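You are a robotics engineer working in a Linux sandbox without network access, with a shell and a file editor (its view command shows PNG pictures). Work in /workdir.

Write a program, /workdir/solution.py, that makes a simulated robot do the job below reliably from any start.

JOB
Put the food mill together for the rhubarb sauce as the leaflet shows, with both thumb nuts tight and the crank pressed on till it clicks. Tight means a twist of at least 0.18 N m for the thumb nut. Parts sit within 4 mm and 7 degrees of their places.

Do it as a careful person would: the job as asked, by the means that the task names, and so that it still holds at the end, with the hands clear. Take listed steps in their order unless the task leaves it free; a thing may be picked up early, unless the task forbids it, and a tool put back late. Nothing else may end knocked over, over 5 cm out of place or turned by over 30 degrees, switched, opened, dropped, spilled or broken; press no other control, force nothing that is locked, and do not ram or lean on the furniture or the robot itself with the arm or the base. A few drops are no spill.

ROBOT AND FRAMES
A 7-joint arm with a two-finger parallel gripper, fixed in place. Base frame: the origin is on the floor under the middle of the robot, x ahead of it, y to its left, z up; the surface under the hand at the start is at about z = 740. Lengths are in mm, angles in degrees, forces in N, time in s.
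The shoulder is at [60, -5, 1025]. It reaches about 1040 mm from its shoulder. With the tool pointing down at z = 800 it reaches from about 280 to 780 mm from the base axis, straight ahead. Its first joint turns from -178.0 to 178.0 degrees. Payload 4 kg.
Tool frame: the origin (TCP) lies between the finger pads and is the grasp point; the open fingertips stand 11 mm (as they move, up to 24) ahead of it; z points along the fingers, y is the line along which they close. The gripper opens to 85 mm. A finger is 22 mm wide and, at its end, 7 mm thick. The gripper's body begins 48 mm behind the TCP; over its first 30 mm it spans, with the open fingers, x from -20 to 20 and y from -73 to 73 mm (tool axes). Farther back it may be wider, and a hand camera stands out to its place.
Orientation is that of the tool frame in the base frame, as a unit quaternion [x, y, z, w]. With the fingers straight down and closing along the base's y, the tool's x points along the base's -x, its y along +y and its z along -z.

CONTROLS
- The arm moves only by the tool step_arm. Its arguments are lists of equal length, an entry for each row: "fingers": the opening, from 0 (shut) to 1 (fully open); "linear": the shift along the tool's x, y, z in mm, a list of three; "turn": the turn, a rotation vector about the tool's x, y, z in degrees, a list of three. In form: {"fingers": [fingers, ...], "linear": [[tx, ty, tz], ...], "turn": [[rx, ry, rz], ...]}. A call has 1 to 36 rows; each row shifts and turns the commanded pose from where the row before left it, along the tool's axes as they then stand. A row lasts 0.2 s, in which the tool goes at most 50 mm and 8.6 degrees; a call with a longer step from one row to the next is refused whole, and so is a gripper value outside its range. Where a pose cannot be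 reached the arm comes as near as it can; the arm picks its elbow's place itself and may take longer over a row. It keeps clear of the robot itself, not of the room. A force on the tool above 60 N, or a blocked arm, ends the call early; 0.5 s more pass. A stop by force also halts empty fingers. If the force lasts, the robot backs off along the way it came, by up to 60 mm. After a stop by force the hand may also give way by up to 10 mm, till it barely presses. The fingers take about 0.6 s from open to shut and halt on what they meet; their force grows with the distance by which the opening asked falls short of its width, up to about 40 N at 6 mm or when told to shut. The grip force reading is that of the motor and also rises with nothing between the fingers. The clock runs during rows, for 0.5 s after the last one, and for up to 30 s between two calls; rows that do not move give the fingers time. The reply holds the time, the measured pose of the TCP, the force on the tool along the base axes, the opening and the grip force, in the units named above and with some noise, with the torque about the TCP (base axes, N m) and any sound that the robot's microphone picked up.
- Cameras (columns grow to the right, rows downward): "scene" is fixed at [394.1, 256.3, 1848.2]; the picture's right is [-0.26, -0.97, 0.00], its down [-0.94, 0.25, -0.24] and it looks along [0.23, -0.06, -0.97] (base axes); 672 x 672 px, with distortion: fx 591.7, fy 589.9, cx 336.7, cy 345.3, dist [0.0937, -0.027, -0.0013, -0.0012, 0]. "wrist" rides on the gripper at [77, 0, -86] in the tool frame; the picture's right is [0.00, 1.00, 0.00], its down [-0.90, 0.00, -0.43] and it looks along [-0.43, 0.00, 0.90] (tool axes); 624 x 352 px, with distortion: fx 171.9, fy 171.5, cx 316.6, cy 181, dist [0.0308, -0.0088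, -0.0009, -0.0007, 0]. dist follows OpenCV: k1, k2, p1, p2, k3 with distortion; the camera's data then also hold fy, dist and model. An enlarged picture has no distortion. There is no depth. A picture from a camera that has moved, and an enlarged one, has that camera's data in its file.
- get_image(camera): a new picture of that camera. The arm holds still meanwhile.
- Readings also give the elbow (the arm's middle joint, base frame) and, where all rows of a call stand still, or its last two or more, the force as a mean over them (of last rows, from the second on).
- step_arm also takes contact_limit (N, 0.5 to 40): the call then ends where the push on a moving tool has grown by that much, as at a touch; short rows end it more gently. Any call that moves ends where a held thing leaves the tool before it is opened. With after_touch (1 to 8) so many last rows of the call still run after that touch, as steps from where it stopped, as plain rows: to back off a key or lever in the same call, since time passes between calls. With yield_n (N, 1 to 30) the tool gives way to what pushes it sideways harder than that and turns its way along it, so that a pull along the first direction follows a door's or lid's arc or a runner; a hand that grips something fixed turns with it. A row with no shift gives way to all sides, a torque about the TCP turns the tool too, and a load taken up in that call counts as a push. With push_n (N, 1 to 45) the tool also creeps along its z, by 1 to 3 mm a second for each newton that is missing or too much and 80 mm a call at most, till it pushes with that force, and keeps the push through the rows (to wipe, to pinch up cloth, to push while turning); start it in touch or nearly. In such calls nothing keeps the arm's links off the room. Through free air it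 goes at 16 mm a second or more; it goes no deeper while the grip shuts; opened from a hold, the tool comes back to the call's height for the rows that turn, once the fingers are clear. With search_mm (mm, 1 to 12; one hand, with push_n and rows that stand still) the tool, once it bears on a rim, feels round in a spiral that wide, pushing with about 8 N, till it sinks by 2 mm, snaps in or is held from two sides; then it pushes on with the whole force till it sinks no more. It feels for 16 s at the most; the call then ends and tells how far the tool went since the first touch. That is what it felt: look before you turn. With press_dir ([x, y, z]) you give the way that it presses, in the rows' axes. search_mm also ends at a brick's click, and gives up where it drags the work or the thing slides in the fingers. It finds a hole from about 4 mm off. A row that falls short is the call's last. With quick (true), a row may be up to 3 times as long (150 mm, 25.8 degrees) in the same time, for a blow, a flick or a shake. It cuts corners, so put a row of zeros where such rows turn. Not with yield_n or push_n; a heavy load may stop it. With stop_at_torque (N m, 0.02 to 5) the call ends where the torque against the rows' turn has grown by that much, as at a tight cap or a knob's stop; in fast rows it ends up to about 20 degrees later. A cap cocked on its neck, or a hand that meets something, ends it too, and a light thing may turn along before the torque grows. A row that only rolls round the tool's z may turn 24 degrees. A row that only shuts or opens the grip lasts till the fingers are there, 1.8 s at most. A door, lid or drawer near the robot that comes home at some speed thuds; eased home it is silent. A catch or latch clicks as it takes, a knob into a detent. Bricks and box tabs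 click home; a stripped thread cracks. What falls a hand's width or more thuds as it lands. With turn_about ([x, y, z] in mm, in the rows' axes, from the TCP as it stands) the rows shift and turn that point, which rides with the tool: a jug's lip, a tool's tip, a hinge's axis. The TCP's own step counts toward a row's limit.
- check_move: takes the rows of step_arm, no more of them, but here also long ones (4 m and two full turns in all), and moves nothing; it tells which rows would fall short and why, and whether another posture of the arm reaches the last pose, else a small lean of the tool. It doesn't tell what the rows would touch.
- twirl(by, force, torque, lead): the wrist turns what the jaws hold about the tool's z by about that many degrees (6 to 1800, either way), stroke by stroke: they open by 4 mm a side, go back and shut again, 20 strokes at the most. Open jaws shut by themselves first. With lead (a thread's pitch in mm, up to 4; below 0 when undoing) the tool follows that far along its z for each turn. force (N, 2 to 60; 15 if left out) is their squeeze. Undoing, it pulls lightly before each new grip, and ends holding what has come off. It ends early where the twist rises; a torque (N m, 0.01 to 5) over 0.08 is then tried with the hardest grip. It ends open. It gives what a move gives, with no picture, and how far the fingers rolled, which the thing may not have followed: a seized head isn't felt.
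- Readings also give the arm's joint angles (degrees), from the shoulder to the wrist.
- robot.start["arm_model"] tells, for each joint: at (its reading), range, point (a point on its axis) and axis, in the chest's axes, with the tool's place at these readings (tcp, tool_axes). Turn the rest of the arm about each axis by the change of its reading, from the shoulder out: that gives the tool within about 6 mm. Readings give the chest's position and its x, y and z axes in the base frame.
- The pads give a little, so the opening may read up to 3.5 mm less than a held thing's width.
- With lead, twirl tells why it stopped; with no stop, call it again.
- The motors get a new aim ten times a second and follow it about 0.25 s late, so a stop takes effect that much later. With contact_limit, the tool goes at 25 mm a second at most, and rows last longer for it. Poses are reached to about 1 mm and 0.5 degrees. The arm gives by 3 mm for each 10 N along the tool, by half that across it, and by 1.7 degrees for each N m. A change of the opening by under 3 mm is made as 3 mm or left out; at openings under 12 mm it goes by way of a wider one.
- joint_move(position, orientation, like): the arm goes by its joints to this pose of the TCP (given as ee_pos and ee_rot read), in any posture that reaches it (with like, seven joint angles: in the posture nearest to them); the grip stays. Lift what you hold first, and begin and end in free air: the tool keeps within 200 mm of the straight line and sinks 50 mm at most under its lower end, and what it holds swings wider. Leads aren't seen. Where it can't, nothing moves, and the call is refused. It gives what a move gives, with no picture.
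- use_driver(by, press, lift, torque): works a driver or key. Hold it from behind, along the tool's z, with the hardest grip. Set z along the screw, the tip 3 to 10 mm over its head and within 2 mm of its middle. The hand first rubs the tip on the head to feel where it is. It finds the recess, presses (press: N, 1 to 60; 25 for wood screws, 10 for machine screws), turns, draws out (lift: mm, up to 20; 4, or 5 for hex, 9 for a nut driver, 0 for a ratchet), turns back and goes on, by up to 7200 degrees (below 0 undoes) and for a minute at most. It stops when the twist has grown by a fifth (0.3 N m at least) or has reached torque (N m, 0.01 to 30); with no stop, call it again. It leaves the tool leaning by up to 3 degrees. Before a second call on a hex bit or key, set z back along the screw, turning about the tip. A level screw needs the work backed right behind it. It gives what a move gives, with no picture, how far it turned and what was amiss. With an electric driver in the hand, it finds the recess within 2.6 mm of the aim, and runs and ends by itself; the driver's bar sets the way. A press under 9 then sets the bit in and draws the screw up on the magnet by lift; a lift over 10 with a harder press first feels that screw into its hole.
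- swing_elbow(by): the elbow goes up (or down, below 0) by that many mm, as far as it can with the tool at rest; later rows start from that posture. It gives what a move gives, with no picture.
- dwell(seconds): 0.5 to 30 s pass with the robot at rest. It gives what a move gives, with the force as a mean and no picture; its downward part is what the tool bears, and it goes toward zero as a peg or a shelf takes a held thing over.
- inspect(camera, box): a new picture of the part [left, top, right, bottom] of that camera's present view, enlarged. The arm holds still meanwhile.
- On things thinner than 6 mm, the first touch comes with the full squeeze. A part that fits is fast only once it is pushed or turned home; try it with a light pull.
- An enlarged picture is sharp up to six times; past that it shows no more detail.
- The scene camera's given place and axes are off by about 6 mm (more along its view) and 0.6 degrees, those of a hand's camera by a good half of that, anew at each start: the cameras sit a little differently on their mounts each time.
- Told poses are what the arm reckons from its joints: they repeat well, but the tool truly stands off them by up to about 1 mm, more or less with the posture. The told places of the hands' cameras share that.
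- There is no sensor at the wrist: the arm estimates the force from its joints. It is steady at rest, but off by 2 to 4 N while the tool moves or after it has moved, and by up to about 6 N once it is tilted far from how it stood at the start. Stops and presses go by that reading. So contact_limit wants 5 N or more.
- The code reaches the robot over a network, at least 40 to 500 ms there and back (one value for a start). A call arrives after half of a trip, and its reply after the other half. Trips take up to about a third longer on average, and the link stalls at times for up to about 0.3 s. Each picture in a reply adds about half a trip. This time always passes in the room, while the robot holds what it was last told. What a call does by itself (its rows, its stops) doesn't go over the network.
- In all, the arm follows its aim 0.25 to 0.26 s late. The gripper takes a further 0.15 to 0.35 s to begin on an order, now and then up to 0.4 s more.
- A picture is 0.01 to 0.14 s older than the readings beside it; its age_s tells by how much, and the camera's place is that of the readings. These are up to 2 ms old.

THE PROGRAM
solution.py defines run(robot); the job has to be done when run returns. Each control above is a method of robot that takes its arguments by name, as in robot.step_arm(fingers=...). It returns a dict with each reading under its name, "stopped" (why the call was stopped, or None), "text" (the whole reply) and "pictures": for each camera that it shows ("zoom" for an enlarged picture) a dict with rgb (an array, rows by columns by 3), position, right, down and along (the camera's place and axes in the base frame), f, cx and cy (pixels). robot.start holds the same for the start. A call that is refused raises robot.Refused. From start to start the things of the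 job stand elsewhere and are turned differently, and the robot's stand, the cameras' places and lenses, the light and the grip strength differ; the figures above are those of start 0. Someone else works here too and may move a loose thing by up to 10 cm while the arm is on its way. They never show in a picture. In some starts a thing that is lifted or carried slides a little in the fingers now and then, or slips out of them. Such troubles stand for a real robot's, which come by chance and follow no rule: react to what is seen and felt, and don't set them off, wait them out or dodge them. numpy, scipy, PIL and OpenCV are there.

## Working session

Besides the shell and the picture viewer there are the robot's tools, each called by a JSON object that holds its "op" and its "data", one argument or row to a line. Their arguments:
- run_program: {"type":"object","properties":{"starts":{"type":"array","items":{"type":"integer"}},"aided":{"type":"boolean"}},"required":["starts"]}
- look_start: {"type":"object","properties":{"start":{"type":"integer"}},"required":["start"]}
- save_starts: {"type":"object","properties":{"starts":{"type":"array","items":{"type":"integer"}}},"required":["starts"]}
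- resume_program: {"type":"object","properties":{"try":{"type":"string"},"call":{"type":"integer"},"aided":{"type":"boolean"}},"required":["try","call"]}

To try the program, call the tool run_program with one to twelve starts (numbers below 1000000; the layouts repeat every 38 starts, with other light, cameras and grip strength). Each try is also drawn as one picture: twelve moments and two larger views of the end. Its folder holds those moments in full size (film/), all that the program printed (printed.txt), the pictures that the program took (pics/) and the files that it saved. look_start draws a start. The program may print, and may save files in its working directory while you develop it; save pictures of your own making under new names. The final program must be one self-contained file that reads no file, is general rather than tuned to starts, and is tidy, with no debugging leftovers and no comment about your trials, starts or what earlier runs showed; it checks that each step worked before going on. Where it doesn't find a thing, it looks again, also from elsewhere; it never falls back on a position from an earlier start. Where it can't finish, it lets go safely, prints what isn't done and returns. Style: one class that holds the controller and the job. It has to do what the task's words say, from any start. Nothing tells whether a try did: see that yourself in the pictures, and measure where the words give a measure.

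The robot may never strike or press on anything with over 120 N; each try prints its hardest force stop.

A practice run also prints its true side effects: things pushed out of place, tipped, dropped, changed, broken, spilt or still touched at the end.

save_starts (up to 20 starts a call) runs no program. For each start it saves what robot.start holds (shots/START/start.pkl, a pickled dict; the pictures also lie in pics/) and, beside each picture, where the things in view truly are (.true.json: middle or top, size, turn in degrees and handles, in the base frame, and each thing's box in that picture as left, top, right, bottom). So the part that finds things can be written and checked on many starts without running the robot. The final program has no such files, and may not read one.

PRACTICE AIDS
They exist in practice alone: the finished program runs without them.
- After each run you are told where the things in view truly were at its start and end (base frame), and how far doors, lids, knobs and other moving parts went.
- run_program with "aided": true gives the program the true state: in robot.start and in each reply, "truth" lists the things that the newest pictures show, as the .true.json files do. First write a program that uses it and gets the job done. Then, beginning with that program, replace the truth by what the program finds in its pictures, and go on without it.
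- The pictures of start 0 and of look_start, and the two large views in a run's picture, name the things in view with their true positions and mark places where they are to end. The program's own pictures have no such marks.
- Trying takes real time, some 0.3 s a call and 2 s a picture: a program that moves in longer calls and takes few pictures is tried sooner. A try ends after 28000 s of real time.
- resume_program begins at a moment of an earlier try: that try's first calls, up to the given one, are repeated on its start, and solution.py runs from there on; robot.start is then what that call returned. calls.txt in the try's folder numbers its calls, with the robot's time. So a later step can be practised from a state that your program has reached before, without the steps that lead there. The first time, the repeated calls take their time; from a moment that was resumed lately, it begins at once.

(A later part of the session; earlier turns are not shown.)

```bash
cd /workdir && sed -n 421,900p src/g_mill.py
```

```text
        starts = [pads @ pose(slide * Z, swing * Y) @ inv(pads) @ part.T
                  for slide, swing in ((0, 0), (4, 0), (8, 0), (0, -8), (0, 8))]
        fits = [fit(kind, T, [view], slack, (3, 2, 1.2, 0.8, 0.5), part.T, pads) for T in starts]
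        T, share = max(fits, key=lambda pair: pair[1] + 0.02 * (pair is fits[0]))
        if share < 0.45:
            raise RuntimeError(f"the {kind.name} does not sit in the fingers as it should")
        part.T, self.in_hand = T, inv(self.tool) @ T

    # ------------------------------------------------------------ taking and setting down

    def ease(self, T, opening, retreat, obstacles, gap=0.8):
        """The cost of working with the hand at T and leaving by retreat; inf where it cannot."""
        poses = [shifted(T, s * retreat) for s in (0, 0.25, 0.5, 1)]
        postures = [posture(P) for P in poses]
        if any(q is None for q in postures) or np.abs(postures[0] - postures[-1]).max() > 40:
            return np.inf
        room = min(self.clearance(P, opening, obstacles) for P in poses)
        if room < gap:
            return np.inf
        stretch = max(norm(wrist_of(P) - SHOULDER) for P in poses)
        return (lean_cost(T) + max(stretch - 705, 0) + 4 * max(3 - room, 0) + max(abs(postures[0][6]) - 110, 0) / 5
                + max(30 - postures[0][5], 0))

    def best_goal(self, goals, G, width, rise, obstacles, twists=(0,)):
        """The (cost, index) of the goal at which a part in the hold G is most easily set down and twisted."""
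        best = (np.inf, None)
        for i, goal in enumerate(goals):
            cost = lean_cost(goal @ G)
            for twist in twists:
                if cost < best[0] - 1:
                    cost = max(cost, self.ease(goal @ spin(-twist) @ G, width + 12, rise * Z, obstacles))
            if cost < best[0] - 1:
                best = (cost, i)
        return best

    def plan_hold(self, part, grips, goals, rise, twists=(0,)):
        """The easiest grip that takes the part from where it lies to one of the goals, or None."""
        kind, obstacles, placings = part.kind, self.obstacles(part), {}
        options = [(g.cost + lean_cost(T @ g.G) + lean_cost(goals[0] @ g.G), T, g)
                   for T in like_poses(kind, part.T) for g in grips]
        best = (np.inf, None, None)
        for least, T, g in sorted(options, key=lambda option: option[0]):
            T = T @ g.G
            if least >= best[0] - 1:
                break
            if tilt_of(T) < 95 or box_gap(hand(round(g.width + 6)).boxes, apply(inv(g.G), kind.shape.cloud)) < 1.2:
                continue
            cost = g.cost + self.ease(T, g.width + 13, -45 * T[:3, 2], obstacles, 1.2)
            if cost < best[0]:
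                G = g.G if kind.period else spin(-bearing(g.G[:3, 1])) @ g.G
                key = tuple(G.round(1).ravel())
                if key not in placings:
                    placings[key] = self.best_goal(goals, G, g.width, rise, obstacles, twists)[0]
                if cost + placings[key] < best[0]:
                    best = (cost + placings[key], T @ inv(G), Record(**vars(g) | {"G": G}))
        if best[2]:
            part.T = best[1]
        return best[2]

    def take(self, part, grip):
        kind = part.kind
        self.set_fingers(grip.width + 13)
        self.travel(part.T @ grip.G @ pose(-45 * Z))
        view = self.view_of(part)
        view.doubt = 0.01
        T, share = fit(kind, part.T, [view], (1, 1, 0.03, 0.01, 0.01, 0.01), (2, 1.2, 0.8))
        if share < 0.45:
            raise RuntimeError(f"the {kind.name} is no longer where it was")
        part.T = T
        if self.glide(T @ grip.G, 25, contact_limit=9):
            raise RuntimeError(f"the fingers met something on their way to the {kind.name}")
        in_hand = inv(self.tool) @ T
        in_hand[1, 3] -= (in_hand @ grip.G)[1, 3]
        self.set_fingers(0)
        self.held, self.in_hand, part.grip = part, in_hand, grip
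        self.rise()
        self.check_hold()

    def let_go(self):
        part = self.held
        part.T = self.tool @ self.in_hand
        self.set_fingers(part.grip.width + 12)
        self.held = None
        if part.kind is BOWL or part.kind is PAN:
            self.glide(self.aim @ pose(-45 * Z), 60)
        else:
            self.rise()

    def free_spots(self, part):
        """Points on the boards that are well away from edges and other things."""
        points = self.obstacles(part).data
        clutter = cKDTree(points[points[:, 2] > BOARD + 2, :2])
        grid = [[x, y, 8] for x in range(-100, 101, 25) for y in range(-80, 81, 20)]
        spots = np.reshape([apply(t.T, grid) for t in self.loose(PARTS_BOARD) + self.loose(PAN_BOARD)], (-1, 3))
        room = clutter.query(spots[:, :2])[0]
        cost = (np.abs(np.linalg.norm((spots - SHOULDER)[:, :2], axis=1) - 540) / 4 - np.minimum(room, 110)
                + np.linalg.norm(spots - part.T[:3, 3], axis=1) / 20)
        chosen = []
        for i in np.argsort(cost):
            if room[i] > part.kind.radius + 15 and all(norm(spots[i] - other) > 90 for other in chosen):
                chosen.append(spots[i])
        return chosen[:3]

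    def rests(self, part):
        """Lists of poses in which the part can be left on a board: upright, then on its side, top to the robot."""
        kind, spots = part.kind, self.free_spots(part)
        if not spots:
            raise RuntimeError(f"no room to set the {kind.name} down")
        upright = [(spot, spin(yaw)) for spot in spots for yaw in range(0, 360, 20)]
        sides = ([spin(-90) @ spin(80, X), spin(90) @ spin(-80, X)] if kind is CRANK else
                 [spin(-90, Y) @ spin(roll) for roll in (90, 270)] if kind.radius < 45 else [])
        lying = [(spot, spin(bearing(spot - SHOULDER) + yaw) @ side)
                 for spot in spots for yaw in (-15, -45, 15, -75) for side in sides]
        return [[resting(kind, *pair) for pair in pairs] for pairs in (upright, lying) if pairs]

    def set_down(self):
        part = self.held
        for goals in self.rests(part):
            index = self.best_goal(goals, part.grip.G, part.grip.width, 40, self.obstacles())[1]
            if index is not None:
                self.travel(shifted(goals[index], 35 * Z) @ inv(self.in_hand))
                self.check_hold()
                if not self.glide(shifted(goals[index], 5 * Z) @ inv(self.in_hand), 25, contact_limit=8):
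                    self.glide(shifted(goals[index], -0.6 * Z) @ inv(self.in_hand), 6, contact_limit=6)
                return self.let_go()
        raise RuntimeError(f"no way to set the {part.kind.name} down")

    def pick(self, step):
        """Gets the step's part into a hold that suits its place, setting it down anew on the way if need be."""
        kind = step.kind
        for _ in range(4):
            part = self.locate(kind)
            grip = self.plan_hold(part, fitting_grips(kind), self.places(step), step.clear + 20, twists_of(kind))
            if grip:
                return self.take(part, grip)
            grips = (self.plan_hold(part, righting_grips(kind), goals, 40) for goals in self.rests(part))
            if not (grip := next(filter(None, grips), None)):
                break
            self.take(part, grip)
            self.set_down()
        raise RuntimeError(f"no way to take hold of the {kind.name}")

    # ------------------------------------------------------------ the job

    def insert(self, step):
        """Lowers the held part into its place, and feels for the way in where it meets a rim."""
        kind, grip = step.kind, self.held.grip
        index = self.best_goal(self.places(step), grip.G, grip.width, step.clear + 18, self.obstacles(), twists_of(kind))[1]
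        if index is None:
            self.set_down()
            raise RuntimeError(f"this hold on the {kind.name} no longer suits its place")

        def over(height):
            return self.places(step)[index] @ pose(height * Z) @ inv(self.in_hand)

        def gap():
            return (self.tool @ self.in_hand - self.places(step)[index])[2, 3]

        self.travel(over(step.clear + 18))
        if not self.check_mill():
            self.locate_mill()
            raise RuntimeError("the mill was not where it had been")
        self.check_hold()
        self.glide(over(step.clear + 12), 25)
        self.clicked = False
        if not self.glide(over(step.entry + 4), 20, contact_limit=8):
            self.glide(over(-2), 6, contact_limit=7)
        if 2.5 < gap() < step.entry + 4:
            self.follow([self.aim] * 3, push_n=9, search_mm=3, press_dir=(-self.aim[2, :3]).tolist())
            self.aim = self.tool
            if gap() > 2.5:
                self.glide(shifted(self.aim, -(gap() + 2) * Z), 6, contact_limit=7)
        if gap() > 2.5 or not self.holding():
            raise RuntimeError(f"the {kind.name} did not go in")

    def twist(self, axis, angle, **options):
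        """Turns the hand clockwise about the upright through the point axis, following the thread."""
        turns = np.linspace(0, angle, int(abs(angle) / 8.4) + 2)[1:]
        return self.follow([pose(axis - THREAD_PITCH * a / 360 * Z, -a * Z) @ pose(-axis) @ self.aim for a in turns],
                           **options)

    def stroke(self, axis, angle, squeeze, readings=1):
        """One turn of a nut and back.  Gives the twist that it took: the fall in torque as the fingers open."""
        def torque():
            replies = [self.reply] + [self.robot.dwell(seconds=0.5) for _ in range(readings - 1)]
            return np.mean([reply["ft_torque"][2] - np.cross(axis - reply["ee_pos"], reply["contact_force"])[2]
                            for reply in replies])

        self.set_fingers(squeeze)
        if self.opening < 22.6 and self.reply["gripper_force"] < 5 or self.twist(axis, angle):
            raise RuntimeError("the thumb nut cannot be turned")
        loaded = torque()
        self.set_fingers(37)
        taken = loaded - torque()
        self.twist(axis, -angle)
        return taken

    def tighten(self, nut, seat):
        """Runs the nut down with a light grip, then tightens it in short strokes till it takes the full twist."""
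        obstacles, goals = self.obstacles(nut), [seat @ spin(yaw) for yaw in range(0, 360, 15)]
        plans = [(*self.best_goal(goals, g.G, 25, 30, obstacles, range(0, 121, 30)), g)
                 for g in stem_grips(10 * Z, 25, (5, 2), 30, [0]) if g.pitch % 10 == 0]
        _, index, grip = min(plans, key=lambda plan: plan[0] + plan[2].cost)
        if index is None:
            raise RuntimeError("no way to turn the thumb nut")
        start, axis = goals[index] @ grip.G, seat[:3, 3]
        self.set_fingers(37)
        self.travel(shifted(start, 30 * Z))
        if self.glide(start, 25, contact_limit=9):
            raise RuntimeError("the fingers met something on their way to the thumb nut")
        if not any(self.stroke(axis, 120 - 10 * (k % 3), 21) > 0.1 for k in range(26)):
            raise RuntimeError("the thumb nut does not come to its seat")
        if not any(self.stroke(axis, angle, 0, 4) > TIGHT for angle in range(10, 40, 3)):
            raise RuntimeError("the thumb nut does not come tight")
        self.rise()

    def press(self, crank):
        """Presses on the crank's hub with the shut fingers, harder and harder, till it clicks."""
        obstacles = self.obstacles()
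        poses = [crank.T @ g.G @ pose(9 * np.sign(g.pitch) * X) for g in stem_grips(18 * Z, 0, [0], 20, range(0, 360, 30))]
        cost, T = min(((self.ease(shifted(T, 4 * Z), 0, 26 * Z, obstacles), T) for T in poses), key=lambda pair: pair[0])
        if cost == np.inf:
            raise RuntimeError("no way to press on the crank")
        self.set_fingers(0)
        self.travel(shifted(T, 30 * Z))
        self.glide(shifted(T, 3 * Z), 25, contact_limit=8)
        while not self.clicked and self.reply["contact_force"][2] < 48 and self.tool[2, 3] > T[2, 3] - 12:
            if self.glide(shifted(self.aim, -2 * Z), 10):
                break
        self.rise()
        if not self.clicked:
            raise RuntimeError("the crank did not click")

    def confirm(self, part, goals):
        """Looks whether the part sits at one of the goals."""
        kind = part.kind
        part.T = min(goals, key=lambda goal: norm(rotvec(inv(goal) @ part.T)))
        T = self.measure(part)
        if T is None:
            self.forget(part)
            raise RuntimeError(f"the {kind.name} is not to be seen in its place")
        distance, angle = mismatch(kind, T, part.T)
        part.T, part.fitted = T, distance < 3.5 and (angle < 6 or kind.radius < 20)
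        if not part.fitted:
            raise RuntimeError(f"the {kind.name} does not sit right")

    def do_step(self, step):
        kind = step.kind
        placed = [t for t in self.fitted(kind) if t.step is step]
        if not placed:
            if not self.held:
                self.pick(step)
            self.insert(step)
            placed = [self.held]
            if kind is NUT:
                self.glide(shifted(self.aim, np.clip(self.reply["contact_force"][2] - 5, -4, 4) * 0.3 * Z))
                self.twist((self.aim @ self.in_hand)[:3, 3], max(twists_of(NUT)))
            self.let_go()
            placed[0].step = step
            self.confirm(placed[0], self.places(step))
        if kind is NUT:
            seat = pose([*placed[0].T[:2, 3], self.places(step)[0][2, 3] - THREAD_LENGTH])
            self.tighten(placed[0], seat)
            self.confirm(placed[0], [seat])
        if kind is CRANK and not self.clicked:
            self.press(placed[0])

    def recover(self):
        """Frees the hand after something went wrong, and looks where things are if a part was lost."""
        lost = self.held and not self.holding()
        if lost:
            self.forget(self.held)
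            self.held = None
        if not self.held and self.asked_opening < self.opening - 1:
            self.set_fingers(min(self.opening + 12, 85))
        self.rise()
        if lost:
            self.survey()

    def persist(self, action, *arguments):
        """Tries the action a few times; tells whether it came off."""
        for attempt in range(6):
            try:
                if attempt:
                    self.recover()
                action(*arguments)
                return True
            except (RuntimeError, self.robot.Refused) as trouble:
                print(f"Setback: {trouble}")
        return False

    def withdraw(self):
        if self.held:
            self.set_down()
        self.park()

    def assemble(self):
        to_do = list(STEPS)
        if all(self.persist(action) for action in (self.calibrate_cameras, self.survey, self.locate_mill)):
            while to_do and self.persist(self.do_step, to_do[0]):
                to_do.pop(0)
        if to_do:
            self.persist(self.recover)
        self.persist(self.withdraw)
        print("Not done: " + ", ".join(s.kind.name for s in to_do) if to_do else "The food mill is put together.")


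def run(robot):
    FoodMill(robot).assemble()
```

{"op": "run_program", "data": {
  "starts": [18,42],
  "aided": true
}}

```text
start 18: the program ran to its end; ended at 2601 s after 1340 calls; force stops 0; side effects: none; picture: runs/015_start18/film.png
truly, at the start (base frame, mm): mill stand middle [512.0, 110.0, 755.0], turned -88.0 degrees; mill leg middle [400.0, 259.0, 790.0], turned 90.0 degrees; mill leg middle [450.0, 259.0, 790.0], turned 90.0 degrees; mill leg middle [500.0, 259.0, 790.0], turned 90.0 degrees; sauce bowl middle [368.0, 380.0, 771.0], turned -107.0 degrees; mill pan middle [578.0, 431.0, 784.0], turned -176.0 degrees; sieve disc middle [538.0, -58.0, 759.0], turned 5.0 degrees; mill paddle middle [370.0, -42.0, 793.0], turned -100.0 degrees; mill spring middle [428.0, -196.0, 759.0], turned -80.0 degrees; mill bridge middle [620.0, -170.0, 759.0], turned -90.0 degrees; thumb nut middle [359.0, -188.0, 756.0], turned -49.0 degrees; thumb nut middle [475.0, -320.0, 748.0], turned 76.0 degrees; mill crank middle [488.0, -262.0, 760.0], turned -137.0 degrees; mill parts board middle [500.0, -170.0, 750.0], turned -90.0 degrees
truly, at the end (base frame, mm): mill stand middle [512.0, 110.0, 755.0], turned -88.0 degrees; mill leg middle [480.0, 48.0, 794.0], turned -6.0 degrees; mill leg middle [475.0, 169.0, 794.0], turned -147.0 degrees; sauce bowl middle [512.0, 110.0, 775.0], turned 4.0 degrees; mill pan middle [521.0, 110.0, 861.0], turned -88.0 degrees; sieve disc middle [513.0, 109.0, 840.0], turned 9.0 degrees; mill paddle middle [513.0, 108.0, 878.0], turned 96.0 degrees; mill spring middle [514.0, 108.0, 871.0], turned -70.0 degrees; mill bridge middle [513.0, 109.0, 886.0], turned 92.0 degrees; thumb nut middle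 [515.0, 36.0, 899.0], turned 69.0 degrees; thumb nut middle [510.0, 184.0, 897.0], turned 164.0 degrees; mill crank middle [514.0, 85.0, 927.0], turned -87.0 degrees
194 Setback: stopped in row 4: the held thing left the tool; the commanded pose is now the mea
513 Setback: the thumb nut does not come tight
641 Setback: the thumb nut does not come tight
891 Setback: the thumb nut does not come tight
1002 Setback: the thumb nut does not come tight
1122 Setback: the thumb nut does not come tight
1250 Setback: the held thing left the tool; the commanded pose is now the measured one
1282 Setback: no free way for the hand
1291 Setback: this hold on the crank no longer suits its place
1339 The food mill is put together.

start 42: the program ran to its end; ended at 1565 s after 905 calls; force stops 0; side effects: mill bridge is still touched; mill nut1 is still touched; picture: runs/015_start42/film.png
truly, at the start (base frame, mm): mill stand middle [443.0, 270.0, 755.0], turned -2.0 degrees; mill leg middle [392.0, 428.0, 790.0], turned 89.0 degrees; mill leg middle [442.0, 427.0, 790.0], turned 89.0 degrees; mill leg middle [492.0, 425.0, 790.0], turned 89.0 degrees; sauce bowl middle [413.0, 601.0, 771.0], turned 83.0 degrees; mill pan middle [617.0, 620.0, 784.0], turned -144.0 degrees; sieve disc middle [513.0, 96.0, 759.0], turned 129.0 degrees; mill paddle middle [373.0, 78.0, 793.0], turned 125.0 degrees; mill spring middle [629.0, 114.0, 759.0], turned -115.0 degrees; mill bridge middle [622.0, -18.0, 759.0], turned -88.0 degrees; thumb nut middle [509.0, -150.0, 756.0], turned 54.0 degrees; thumb nut middle [490.0, -52.0, 756.0], turned 59.0 degrees; mill crank middle [339.0, -56.0, 756.0], turned 62.0 degrees; mill pan board middle [504.0, 525.0, 751.0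], turned -91.0 degrees; mill parts board middle [502.0, -22.0, 750.0], turned -88.0 degrees; food mill leaflet middle [821.0, 186.0, 873.0], turned -95.0 degrees
truly, at the end (base frame, mm): mill stand middle [443.0, 270.0, 755.0], turned -2.0 degrees; mill leg middle [445.0, 340.0, 794.0], turned 24.0 degrees; mill leg middle [489.0, 182.0, 755.0], turned -166.0 degrees; mill leg middle [382.0, 237.0, 794.0], turned 2.0 degrees; sauce bowl middle [444.0, 267.0, 775.0], turned -66.0 degrees; mill pan middle [372.0, 611.0, 784.0], turned -54.0 degrees; sieve disc middle [364.0, 606.0, 764.0], turned 161.0 degrees; mill paddle middle [364.0, 606.0, 801.0], turned 117.0 degrees; mill spring middle [364.0, 607.0, 794.0], turned -88.0 degrees; mill bridge middle [366.0, 606.0, 810.0], turned -54.0 degrees; thumb nut middle [509.0, -150.0, 756.0], turned 54.0 degrees; thumb nut middle [409.0, 546.0, 823.0], turned 113.0 degrees; mill crank middle [339.0, -56.0, 756.0], turned 62.0 degrees; mill pan board middle [506.0, 526.0, 751.0], turned -92.0 degrees
490 Setback: the thumb nut does not come tight
587 Setback: the thumb nut does not sit right
674 Setback: the stand is nowhere to be seen
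747 Setback: the stand is nowhere to be seen
820 Setback: the stand is nowhere to be seen
893 Setback: the stand is nowhere to be seen
895 Setback: the hand did not get there
897 Setback: the hand did not get there
899 Setback: the hand did not get there
901 Setback: the hand did not get there
903 Setback: the hand did not get there
905 Setback: the hand did not get there
905 Not done: thumb nut, thumb nut, crank
```

```bash
cd /workdir && grep -v '^  #' runs/015_start18/log.txt | cut -c1-190 | head -150
```

```text
@17 survey leaflet 0.89 [735 155] t1; board 0.92 [ 500 -177] t0; board 0.61 [513 351] t0; stand 0.84 [514 102] t0; pan 0.76 [581 432] t0; bowl 0.84 [371 371] t0; disc 0.86 [539 -66] t0; brid
  ~21 truth new food mill leaflet [826.0, 181.0, 873.0] -80.0 0
  ~27 truth new mill pan board [510.0, 359.0, 751.0] -90.0 0
@ cal {'wrist': array([-3.08,  2.73, -5.48,  0.07,  0.27,  0.06]), 'scene': array([-1.36, -3.61, -1.89,  0.08, -0.23,  0.13])}
@53 survey stand 0.84 [513 110] t0; leaflet 0.89 [734 161] t1; board 0.93 [ 499 -171] t0; board 0.61 [511 356] t0; pan 0.75 [580 439] t0; bowl 0.86 [370 380] t0; disc 0.86 [537 -59] t0; brid
@59 measure stand share 0.85 at [511.6 108.7 754.7] tilt 0.2 yaw 32.0 moved [2.6 0.1]  err [-0.4 -1.3 -0.3] ttilt 0 tyaw -88
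== begin 0 bowl call 59 rt 119 cpu 38
@65 measure bowl share 0.95 at [368.2 379.  770.6] tilt 0.8 yaw -9.1 moved [2.3 0.7]  err [ 0.2 -1.  -0.4] ttilt 0 tyaw -107
@71 pre bowl share 0.94 at [369.  379.4 770.7] tilt 0.0 yaw -79.1 moved [0.9 0. ]  err [ 1.  -0.6 -0.3] ttilt 0 tyaw -107
@73 hold bowl share 0.90 at [369.2 377.7 801. ] tilt 1.4 yaw -78.4 moved [2.5 1.3]  err [ 0.2 -0.3  0. ] ttilt 1 tyaw -108
   in hand vs plan [ 0.13  1.71  0.04 -1.38 -0.74 -0.7 ] pitch 0 bite 11 lean 12
@78 mill stand share 0.66 at [511.7 108.7 754.7] tilt 0.0 yaw 32.4 moved [0.1 0.4]  err [-0.3 -1.3 -0.3] ttilt 0 tyaw -88
@79 hold bowl share 0.93 at [511.3 108.7 805. ] tilt 0.2 yaw 31.2 moved [1.  0.3]  err [-0.7 -1.3 -0. ] ttilt 0 tyaw 3
   in hand vs plan [ 0.11  1.14  0.21 -1.32 -0.25  0.04] pitch 0 bite 11 lean 13
  ~87 truth new sauce bowl [512.0, 110.0, 775.0] 4.0 0
@90 measure bowl share 0.95 at [512.2 109.4 774.9] tilt 0.2 yaw 32.0 moved [0.8 0.2]  err [ 0.2 -0.6 -0.1] ttilt 0 tyaw 4
== begin 1 leg call 90 rt 169 cpu 40
@96 measure leg share 0.85 at [500.7 258.5 791.1] tilt 0.9 yaw -0.2 moved [1.2 0.7]  err [ 0.7 -0.5  1.1] ttilt 0 tyaw 90
@102 pre leg share 0.84 at [500.4 258.1 791.1] tilt 0.0 yaw -90.2 moved [0.5 0. ]  err [ 0.4 -0.9  1.1] ttilt 0 tyaw 90
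@104 hold leg share 0.78 at [499.8 258.8 822.8] tilt 0.1 yaw -90.3 moved [0.9 0.1]  err [ 0.8 -0.2 -0.2] ttilt 0 tyaw 90
   in hand vs plan [-0.6   0.05  0.65 -0.32 -0.08  0.03] pitch 0 bite 12 lean 0
@107 mill stand share 0.78 at [512.1 108.6 754.7] tilt 0.0 yaw 32.5 moved [0.4 0.1]  err [ 0.1 -1.4 -0.3] ttilt 0 tyaw -88
@108 hold leg share 0.82 at [474.1 168.  830.2] tilt 0.0 yaw 32.1 moved [0.2 0.2]  err [ 0.1 -0.   0.2] ttilt 0 tyaw -148
   in hand vs plan [-0.6   0.02  0.52 -0.18  0.12  0.11] pitch 0 bite 12 lean 0
  ~116 truth new mill leg [474.0, 168.0, 794.0] -147.0 0
@119 measure leg share 0.96 at [474.3 167.4 794.3] tilt 0.2 yaw 31.2 moved [0.4 0.2]  err [ 0.3 -0.6  0.3] ttilt 0 tyaw -147
== begin 2 leg call 119 rt 212 cpu 42
@125 measure leg share 0.85 at [450.8 257.6 791.1] tilt 1.0 yaw -1.4 moved [1.8 1. ]  err [ 0.8 -1.4  1.1] ttilt 0 tyaw 90
@131 pre leg share 0.84 at [450.4 258.1 791.1] tilt 0.0 yaw -91.4 moved [0.6 0. ]  err [ 0.4 -0.9  1.1] ttilt 0 tyaw 90
@133 hold leg share 0.80 at [450.4 257.6 822.8] tilt 0.2 yaw -91.4 moved [1.1 0.1]  err [ 0.4 -0.4 -0.2] ttilt 0 tyaw 90
   in hand vs plan [-0.53 -0.03  0.9   0.22  0.13 -0.05] pitch 0 bite 12 lean 0
@138 mill stand share 0.77 at [512.  108.8 754.7] tilt 0.0 yaw 32.1 moved [0.2 0.4]  err [-0.  -1.2 -0.3] ttilt 0 tyaw -88
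@139 hold leg share 0.85 at [480.   46.6 829.9] tilt 0.1 yaw 167.8 moved [0.1 0.2]  err [-0.  -0.4 -0.1] ttilt 0 tyaw -3
   in hand vs plan [-0.53 -0.01  0.83  0.13  0.33 -0.11] pitch 0 bite 12 lean 0
  ~147 truth new mill leg [480.0, 48.0, 794.0] -3.0 0
@150 measure leg share 0.95 at [479.4  47.5 794.4] tilt 0.2 yaw 166.5 moved [0.7 0.2]  err [-0.6 -0.5  0.4] ttilt 0 tyaw -3
== begin 3 leg call 150 rt 258 cpu 44
@156 measure leg share 0.86 at [400.  258.4 790.2] tilt 0.3 yaw -2.1 moved [1.5 0.1]  err [-0.  -0.6  0.2] ttilt 0 tyaw 90
@162 pre leg share 0.86 at [399.8 258.5 790.2] tilt 0.0 yaw -92.1 moved [0.2 0. ]  err [-0.2 -0.5  0.2] ttilt 0 tyaw 90
@164 hold leg share 0.75 at [400.1 258.2 822. ] tilt 0.1 yaw -92.0 moved [0.9 0.2]  err [ 0.1 -0.8  0. ] ttilt 1 tyaw 90
   in hand vs plan [ 0.19 -0.06  0.74  0.12  0.09 -0.27] pitch 0 bite 12 lean 0
@169 mill stand share 0.74 at [511.4 108.7 754.7] tilt 0.0 yaw 32.2 moved [0.6 0.1]  err [-0.6 -1.3 -0.3] ttilt 0 tyaw -88
@170 hold leg share 0.79 at [582.4 111.5 828.1] tilt 0.3 yaw 31.9 moved [2.1 0.3]  err [ 0.4 -1.5 -0.9] ttilt 0 tyaw -137
   in hand vs plan [ 0.19 -0.07  2.88  0.17  0.34 -0.29] pitch 0 bite 12 lean 0
  ~178 truth new mill leg [581.0, 112.0, 794.0] -136.0 0
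@181 measure leg share 0.95 at [581.4 111.3 794.7] tilt 0.2 yaw 31.0 moved [0.5 0.2]  err [ 0.4 -0.7  0.7] ttilt 0 tyaw -136
== begin 4 pan call 181 rt 308 cpu 46
@187 measure pan share 0.80 at [577.6 438.6 784.1] tilt 0.1 yaw -176.7 moved [2.2 0.2]  err [ 0.2 -1.4  0.1] ttilt 0 tyaw -176
@193 pre pan share 0.69 at [578.3 438.6 784.1] tilt 0.0 yaw -176.7 moved [0.7 0. ]  err [ 0.8 -1.4  0.1] ttilt 0 tyaw -176
Setback: stopped in row 4: the held thing left the tool; the commanded pose is now the measured one
  ~198 truth new mill pan [580.0, 440.0, 784.0] -176.0 0
@212 survey stand 0.84 [511 109] t0; leaflet 0.89 [734 161] t1; board 0.93 [ 499 -171] t0; board 0.69 [511 356] t0; pan 0.76 [582 448] t0; disc 0.85 [537 -59] t1; bridge 0.86 [ 619 -171] t0;
== begin 4 pan call 212 rt 360 cpu 65
@218 measure pan share 0.79 at [579.8 447.3 784.1] tilt 0.0 yaw -176.6 moved [2.3 0.2]  err [ 0.4 -1.6  0.1] ttilt 0 tyaw -176
@224 pre pan share 0.66 at [580.4 447.4 784.1] tilt 0.0 yaw -176.6 moved [0.6 0. ]  err [ 1.  -1.6  0.1] ttilt 0 tyaw -176
@226 hold pan share 0.67 at [580.5 446.9 815.3] tilt 1.1 yaw -176.5 moved [1.1 1.1]  err [ 1.  -1.1  0.3] ttilt 2 tyaw -176
   in hand vs plan [-0.2   0.19  0.12 -0.71 -0.56  0.33] pitch 0 bite 14 lean 24
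@231 mill stand share 0.51 at [512.5 109.2 754.7] tilt 0.0 yaw 32.8 moved [1.2 0.6]  err [ 0.5 -0.8 -0.3] ttilt 0 tyaw -88
@232 hold pan share 0.67 at [511.2 109.9 888.9] tilt 2.2 yaw -88.3 moved [2.1 2.2]  err [ 0.2  0.2 -0.9] ttilt 1 tyaw -88
   in hand vs plan [-0.17 -0.29  0.51 -1.98  0.61  0.07] pitch 0 bite 14 lean 25
  ~240 truth new mill pan [521.0, 110.0, 861.0] -87.0 0
@243 measure pan share 0.82 at [512.1 108.6 860.5] tilt 0.1 yaw -87.4 moved [0.7 0.2]  err [ 0.1 -1.  -0.5] ttilt 0 tyaw -87
== begin 5 sieve disc call 243 rt 424 cpu 68
@249 measure sieve disc share 0.92 at [537.6 -58.5 759.7] tilt 0.5 yaw -2.4 moved [0.2 0.3]  err [-0.4 -0.5  0.7] ttilt 0 tyaw 5
@255 pre sieve disc share 0.95 at [537.8 -58.4 759.7] tilt 0.0 yaw -92.4 moved [0.2 0. ]  err [-0.2 -0.4  0.7] ttilt 0 tyaw 5
@257 hold sieve disc share 0.90 at [538.2 -58.9 791.8] tilt 0.4 yaw -92.4 moved [0.6 0.6]  err [ 0.2 -0.9  0.8] ttilt 0 tyaw 5
   in hand vs plan [ 0.59  0.04  0.1  -0.19 -0.43  0.2 ] pitch 0 bite 9 lean 0
@262 mill pan share 0.73 at [512.1 108.9 860.5] tilt 0.0 yaw -87.4 moved [0.2 0. ]  err [ 0.1 -0.7 -0.5] ttilt 0 tyaw -87
@263 hold sieve disc share 0.91 at [512.3 108.9 908.2] tilt 0.1 yaw -87.3 moved [0.1 0.1]  err [ 0.3 -1.1  0.2] ttilt 1 tyaw 10
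   in hand vs plan [ 0.6   0.02 -0.01 -0.11 -0.45  0.14] pitch 0 bite 9 lean 1
  ~271 truth new sieve disc [513.0, 110.0, 840.0] 9.0 0
@274 measure sieve disc share 0.86 at [512.5 109.1 840.6] tilt 0.8 yaw -88.8 moved [0.8 0.8]  err [-0.5 -0.9  0.6] ttilt 0 tyaw 9
== begin 6 paddle call 274 rt 468 cpu 70
@280 measure paddle share 0.92 at [369.5 -42.2 793.4] tilt 0.1 yaw 79.7 moved [0.5 0.1]  err [-0.5 -0.2  0.4] ttilt 0 tyaw -100
@286 pre paddle share 0.95 at [369.6 -42.5 793.4] tilt 0.0 yaw 79.7 moved [0.2 0. ]  err [-0.4 -0.5  0.4] ttilt 0 tyaw -100
@288 hold paddle share 0.90 at [369.7 -42.4 824.9] tilt 0.2 yaw 79.7 moved [1.3 0.2]  err [-0.3 -0.4 -1.1] ttilt 0 tyaw -100
   in hand vs plan [ 0.07 -0.01  0.8   0.16  0.26  0.26] pitch 0 bite 12 lean 0
@293 mill pan share 0.70 at [512.3 108.8 860.5] tilt 0.0 yaw -87.1 moved [0.3 0.3]  err [ 0.3 -0.8 -0.5] ttilt 0 tyaw -87
@294 hold paddle share 0.90 at [512.7 109.  944.6] tilt 0.2 yaw -87.4 moved [0.8 0.2]  err [ 0.7 -1.  -0.4] ttilt 0 tyaw 93
   in hand vs plan [ 0.07 -0.    0.03  0.01  0.39  0.31] pitch 0 bite 12 lean 0
  ~302 truth new mill paddle [513.0, 110.0, 877.0] 94.0 0
@305 measure paddle share 0.92 at [512.3 109.3 877.8] tilt 0.1 yaw -86.8 moved [0.6 0.3]  err [-0.7 -0.7  0.8] ttilt 0 tyaw 94
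== begin 7 spring call 305 rt 520 cpu 72
@312 measure spring share 0.85 at [ 427.4 -196.2  758.6] tilt 1.0 yaw -2.0 moved [ 1.6 13.5]  err [-0.6 -0.2 -0.4] ttilt 0 tyaw -80
@318 pre spring share 0.80 at [ 427.5 -196.2  758.6] tilt 0.0 yaw -92.0 moved [0.1 0. ]  err [-0.5 -0.2 -0.4] ttilt 0 tyaw -80
@320 hold spring share 0.65 at [ 427.1 -195.9  791. ] tilt 0.0 yaw -92.0 moved [0.4 0. ]  err [-0.9 -0.9 -0. ] ttilt 0 tyaw -78
   in hand vs plan [-0.6  -0.05 -0.19  0.22 -0.13 -0.17] pitch 0 bite 8 lean 0
@325 mill pan share 0.75 at [511.4 108.8 860.5] tilt 0.0 yaw -87.5 moved [0.9 0.5]  err [-0.6 -0.8 -0.5] ttilt 0 tyaw -87
@326 hold spring share 0.68 at [512.3 109.4 952.7] tilt 0.3 yaw -87.3 moved [0.2 0. ]  err [-0.7 -0.6 -0.3] ttilt 0 tyaw -73
   in hand vs plan [-0.6  -0.05 -0.44  0.21 -0.1  -0.16] pitch 0 bite 8 lean 0
  ~335 truth new mill spring [512.0, 110.0, 871.0] -73.0 0
@338 measure spring share 0.70 at [511.5 109.2 870.7] tilt 2.1 yaw -86.8 moved [0.6 2.1]  err [-0.5 -0.8 -0.3] ttilt 0 tyaw -73
== begin 8 bridge call 338 rt 583 cpu 75
@344 measure bridge share 0.89 at [ 619.6 -170.9  758.9] tilt 4.2 yaw 89.7 moved [0.8 4.1]  err [-0.4 -0.9 -0.1] ttilt 0 tyaw -90
@350 pre bridge share 0.96 at [ 619.4 -170.5  758.9] tilt 4.2 yaw 89.7 moved [0.5 0. ]  err [-0.6 -0.5 -0.1] ttilt 0 tyaw -90
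@352 hold bridge share 0.80 at [ 619.2 -170.1  790.6] tilt 4.2 yaw 89.8 moved [0.6 0.5]  err [-0.8 -1.1 -1.4] ttilt 0 tyaw -90
   in hand vs plan [ 0.64  0.01  0.77 -0.08  0.32 -0.2 ] pitch 0 bite 7 lean 4
@357 mill pan share 0.70 at [512.7 108.6 860.5] tilt 0.0 yaw -87.1 moved [1.3 0.4]  err [ 0.7 -0.9 -0.5] ttilt 0 tyaw -87
@358 hold bridge share 0.78 at [511.1 108.9 944.7] tilt 3.6 yaw -87.7 moved [0.6 3.7]  err [ 0.1 -0.1 -1.3] ttilt 4 tyaw 93
   in hand vs plan [ 0.58  0.01  0.24 -0.07 -3.4   0.13] pitch 0 bite 7 lean 0
  ~367 truth new mill bridge [513.0, 111.0, 886.0] 93.0 0
@370 measure bridge share 0.82 at [512.6 110.  885.7] tilt 2.8 yaw -87.3 moved [1.6 2.8]  err [-0.4 -1.  -0.3] ttilt 0 tyaw 93
== begin 9 thumb nut call 370 rt 641 cpu 78
@376 measure thumb nut share 0.87 at [ 358.4 -188.2  756.2] tilt 0.9 yaw 1.6 moved [1.1 4.5]  err [-0.6 -0.2  0.2] ttilt 0 tyaw -49
@382 pre thumb nut share 0.81 at [ 358.3 -188.4  756.2] tilt 0.0 yaw 71.6 moved [0.2 0. ]  err [-0.7 -0.4  0.2] ttilt 0 tyaw -49
@384 hold thumb nut share 0.82 at [ 359.4 -188.4  786.5] tilt 0.2 yaw 71.6 moved [3. 0.]  err [ 0.4 -0.4 -1.5] ttilt 0 tyaw -48
   in hand vs plan [-0.95  0.01  2.42 -0.02 -0.1  -0.16] pitch 0 bite 6 lean 0
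@389 mill pan share 0.62 at [513.4 108.6 860.5] tilt 0.0 yaw -86.8 moved [0.7 0.3]  err [ 1.4 -0.9 -0.5] ttilt 0 tyaw -87
@390 hold thumb nut share 0.90 at [516.1  34.3 927.1] tilt 0.0 yaw -72.1 moved [1.8 0. ]  err [ 0.1 -0.7  0.1] ttilt 0 tyaw 168
   in hand vs plan [-0.95  0.01  0.62 -0.01 -0.09 -0.14] pitch 0 bite 6 lean 0
  ~400 truth new thumb nut [516.0, 35.0, 903.0] 55.0 0
@403 measure thumb nut share 0.89 at [515.7  34.8 902.8] tilt 0.7 yaw 169.8 moved [1.8 0.7]  err [-0.3 -0.2 -0.2] ttilt 0 tyaw 55
@412 stroke 120 21 took 0.76 [(886.0, 93.0), (903.0, -65.0)]
@422 stroke 10 0 took 0.01 
@432 stroke 13 0 took -0.01 
@442 stroke 16 0 took -0.02 
@452 stroke 19 0 took -0.03 
@462 stroke 22 0 took -0.18 
@472 stroke 25 0 took 0.00 
@482 stroke 28 0 took -0.06 
@492 stroke 31 0 took -0.09 
@503 stroke 34 0 took 0.08 [(886.0, 92.0), (902.0, 96.0)]
@513 stroke 37 0 took -0.00 
Setback: the thumb nut does not come tight
== begin 9 thumb nut call 514 rt 917 cpu 88
@522 stroke 120 21 took 0.04 
@527 stroke 110 21 took 0.07 [(886.0, 92.0), (902.0, -171.0)]
@531 stroke 100 21 took -0.48 
@535 stroke 120 21 took -0.05 
@540 stroke 110 21 took 0.19 [(886.0, 92.0), (901.0, -141.0)]
@551 stroke 10 0 took 0.11 [(886.0, 92.0), (901.0, -150.0)]
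@561 stroke 13 0 took -0.08 
@571 stroke 16 0 took -0.05 
@581 stroke 19 0 took -0.11 
@591 stroke 22 0 took -0.05 
@601 stroke 25 0 took -0.07 
@611 stroke 28 0 took -0.03 
@621 stroke 31 0 took -0.27 
@631 stroke 34 0 took -0.00 
@641 stroke 37 0 took -0.09 
Setback: the thumb nut does not come tight
== begin 9 thumb nut call 642 rt 1232 cpu 94
@651 stroke 120 21 took 0.27 [(886.0, 92.0), (900.0, -137.0)]
@662 stroke 10 0 took 0.08 [(886.0, 92.0), (900.0, -147.0)]
@672 stroke 13 0 took 0.04 
@682 stroke 16 0 took -0.07 
@692 stroke 19 0 took -0.11 
@702 stroke 22 0 took -0.10 
@712 stroke 25 0 took -0.07 
@722 stroke 28 0 took -0.01 
```

View /workdir/runs/015_start42/film.png

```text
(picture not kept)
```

```bash
cd /workdir && grep -E '^  #(19[0-9]|39[0-9]|4[0-3][0-9]|5[1-3][0-9]) ' runs/015_start18/log.txt | cut -c1-200
```

```text
  #192 take t410 p[560.1,377.7,800.2] F[0.9,2.0,-1.0] w16.3 g0.0 q[28,48,-2,88,-31,30,-20] cont=9
  #193 set_fingers t412 p[560.5,377.4,801.4] F[0.7,1.7,-1.5] w3.7 g32.4 q[27,48,-2,88,-31,30,-20]
  #194 rise t414 p[560.4,377.7,833.3] F[2.1,2.2,-0.1] w0.0 g28.7 q[28,45,-1,87,-30,34,-23] stopped in row 4: the held thing left the tool; the commanded pose is 
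  #195 rise t416 p[561.3,377.7,866.0] F[0.9,1.7,-0.3] w0.0 g29.2 q[29,42,1,85,-28,39,-25]
  #196 travel t420 p[39.8,339.3,1060.5] F[2.1,2.3,0.8] w0.0 g29.1 q[88,5,-6,99,1,76,1]
  #391 insert t858 p[518.0,35.4,939.5] F[1.5,0.8,1.3] w24.8 g35.4 q[5,26,1,93,0,61,14]
  #392 insert t859 p[518.1,35.2,928.8] F[2.2,0.7,0.7] w24.8 g36.1 q[5,27,1,94,0,59,14] cont=8
  #393 insert t862 p[518.9,35.1,924.8] F[-0.2,1.2,2.5] w24.1 g35.6 q[5,27,1,94,0,58,14] cont=7 stopped in row 6: the force on the tool changed by as much as was aske
  #394 do_step t863 p[519.0,35.2,924.7] F[-0.3,1.1,4.1] w24.1 g35.9 q[5,27,1,94,0,58,14]
  #395 twist t867 p[517.4,33.7,923.0] F[1.0,1.4,-1.3] w23.5 g35.7 q[24,29,30,95,-16,60,-91]
  #396 set_fingers t869 p[517.5,33.8,923.4] F[1.0,1.3,1.3] w36.7 g0.0 q[24,29,30,95,-16,60,-91]
  #397 rise t871 p[517.7,35.0,956.1] F[0.4,0.3,0.1] w36.7 g0.0 q[25,27,31,92,-14,65,-93]
  #398 travel t874 p[553.3,82.2,1000.6] F[0.4,1.5,1.2] w36.7 g0.1 q[10,28,1,78,-1,74,-94]
  #401 travel t879 p[520.7,67.4,1006.1] F[0.8,1.4,2.4] w36.7 g0.0 q[11,14,2,101,1,51,-140]
  #404 set_fingers t887 p[520.8,67.2,1005.9] F[0.6,1.3,2.5] w36.7 g0.1 q[11,14,2,101,1,51,-140]
  #405 travel t896 p[515.9,34.8,948.2] F[1.0,1.1,1.6] w36.7 g0.1 q[4,25,0,93,0,62,11]
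  #407 tighten t900 p[516.0,34.8,917.1] F[2.2,1.3,2.9] w36.7 g0.0 q[4,28,0,96,0,57,11] cont=9
  #408 set_fingers t902 p[515.7,34.9,917.4] F[1.8,0.9,2.5] w25.2 g20.3 q[4,27,0,96,0,57,11]
  #409 twist t906 p[515.7,34.5,917.1] F[1.2,-0.1,0.7] w25.2 g20.3 q[24,29,29,96,-16,59,-94]
  #410 set_fingers t908 p[515.6,35.1,917.1] F[1.3,-0.2,0.5] w37.1 g0.0 q[24,29,29,96,-16,59,-94]
  #411 twist t912 p[515.7,35.0,918.0] F[1.4,1.2,1.7] w37.1 g0.0 q[4,27,-1,96,1,57,10]
  #413 set_fingers t914 p[515.8,35.0,918.1] F[1.4,1.1,1.8] w25.2 g35.6 q[4,27,-1,96,1,57,10]
  #414 twist t916 p[516.0,34.8,918.1] F[1.5,1.5,3.4] w25.2 g35.9 q[5,27,2,96,-1,57,2]
  #418 set_fingers t922 p[516.0,34.8,918.0] F[1.7,1.3,1.1] w36.7 g0.1 q[5,27,2,96,-1,57,2]
  #422 twist t928 p[515.7,34.9,917.3] F[0.4,0.5,0.1] w36.7 g0.1 q[4,27,-1,96,1,57,10]
  #423 set_fingers t930 p[515.8,34.8,917.5] F[0.4,0.4,0.3] w25.5 g35.7 q[4,27,-1,96,1,57,10]
  #424 twist t932 p[515.8,34.8,917.5] F[1.0,0.2,1.5] w25.5 g35.7 q[6,27,2,96,-1,57,-1]
  #428 set_fingers t938 p[515.9,34.7,917.5] F[1.1,0.3,1.5] w37.1 g0.1 q[6,27,2,96,-1,57,-1]
  #432 twist t944 p[515.8,34.9,917.7] F[0.1,1.9,2.0] w37.1 g0.2 q[4,27,-1,96,1,57,10]
  #433 set_fingers t945 p[515.8,34.6,917.7] F[-0.2,2.1,2.4] w24.8 g36.3 q[4,27,-1,96,1,57,10]
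  #434 twist t947 p[515.8,34.4,917.7] F[-0.3,1.0,0.7] w24.8 g35.6 q[6,27,3,96,-2,57,-4]
  #438 set_fingers t953 p[515.9,34.4,917.7] F[-0.1,0.8,0.7] w37.7 g0.1 q[6,27,3,96,-2,57,-4]
  #513 twist t1073 p[516.5,34.5,918.2] F[0.3,1.4,0.1] w36.7 g0.0 q[3,28,-2,95,1,57,10]
  #514 rise t1075 p[515.6,35.0,950.0] F[0.1,1.0,0.7] w36.7 g0.1 q[3,25,-2,92,1,62,10]
  #515 set_fingers t1081 p[515.4,34.9,949.6] F[0.1,1.0,0.7] w36.7 g0.1 q[3,25,-2,92,1,62,10]
  #516 travel t1083 p[515.3,34.9,947.6] F[0.0,1.3,0.9] w36.7 g0.0 q[3,25,-2,93,1,62,10]
  #518 tighten t1087 p[515.8,34.8,917.5] F[1.6,0.6,2.4] w36.7 g0.1 q[4,28,0,96,0,57,10] cont=9
  #519 set_fingers t1089 p[515.7,34.7,917.9] F[1.6,0.7,2.5] w25.5 g20.6 q[4,28,0,96,0,57,10]
  #520 twist t1093 p[515.6,34.7,917.6] F[-0.1,0.0,0.3] w25.5 g20.7 q[24,29,29,96,-16,59,-94]
  #521 set_fingers t1095 p[515.5,34.9,917.6] F[0.1,0.4,0.1] w37.1 g0.1 q[24,29,29,96,-16,59,-94]
  #522 twist t1099 p[516.1,34.6,917.5] F[2.0,0.4,0.3] w37.1 g0.1 q[4,27,-1,96,1,57,10]
  #523 set_fingers t1101 p[515.8,34.5,918.3] F[1.2,0.7,3.3] w24.8 g16.8 q[4,27,-1,96,1,57,10]
  #524 twist t1104 p[515.4,34.5,918.1] F[1.0,1.1,0.7] w24.8 g17.3 q[22,28,26,96,-14,58,-86]
  #525 set_fingers t1106 p[515.3,34.5,918.1] F[1.0,1.0,0.1] w36.7 g0.1 q[22,28,26,96,-14,58,-86]
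  #526 twist t1110 p[515.8,34.5,917.7] F[-0.5,-0.1,0.2] w36.7 g0.0 q[3,27,-2,96,1,57,10]
  #528 set_fingers t1113 p[516.0,35.0,917.9] F[-0.5,0.3,-0.3] w25.2 g20.8 q[3,28,-1,96,1,57,10]
  #529 twist t1116 p[515.3,34.7,917.7] F[2.2,2.3,1.4] w25.2 g20.6 q[20,28,23,96,-13,58,-77]
  #530 set_fingers t1118 p[515.4,34.5,917.7] F[1.3,2.3,1.9] w37.1 g0.0 q[20,28,23,96,-13,58,-78]
  #531 twist t1121 p[515.7,34.3,917.7] F[0.4,0.3,1.1] w37.1 g0.1 q[3,27,-2,96,1,57,10]
  #532 set_fingers t1123 p[515.7,34.4,917.7] F[0.1,0.1,0.7] w24.5 g20.9 q[3,28,-2,95,1,57,10]
  #533 twist t1127 p[515.6,34.8,917.5] F[0.8,0.7,0.6] w24.5 g20.5 q[24,29,30,97,-16,59,-94]
  #534 set_fingers t1129 p[515.6,34.7,917.4] F[0.9,0.9,0.4] w37.1 g0.1 q[24,29,30,97,-16,59,-94]
  #535 twist t1133 p[515.6,35.0,917.8] F[0.3,0.9,0.8] w37.1 g0.1 q[4,27,-1,96,1,57,10]
  #536 set_fingers t1135 p[515.6,34.8,918.1] F[0.4,0.7,0.7] w25.5 g21.2 q[4,27,-1,96,1,57,10]
  #537 twist t1139 p[515.6,34.8,917.8] F[0.6,1.7,0.5] w25.5 g20.7 q[22,29,26,96,-15,59,-86]
  #538 set_fingers t1140 p[515.6,35.0,917.8] F[0.7,2.1,0.1] w37.7 g0.1 q[22,29,26,96,-14,59,-86]
  #539 twist t1144 p[515.9,34.9,918.0] F[0.9,1.3,0.7] w37.7 g0.0 q[4,27,-1,96,1,57,10]
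```

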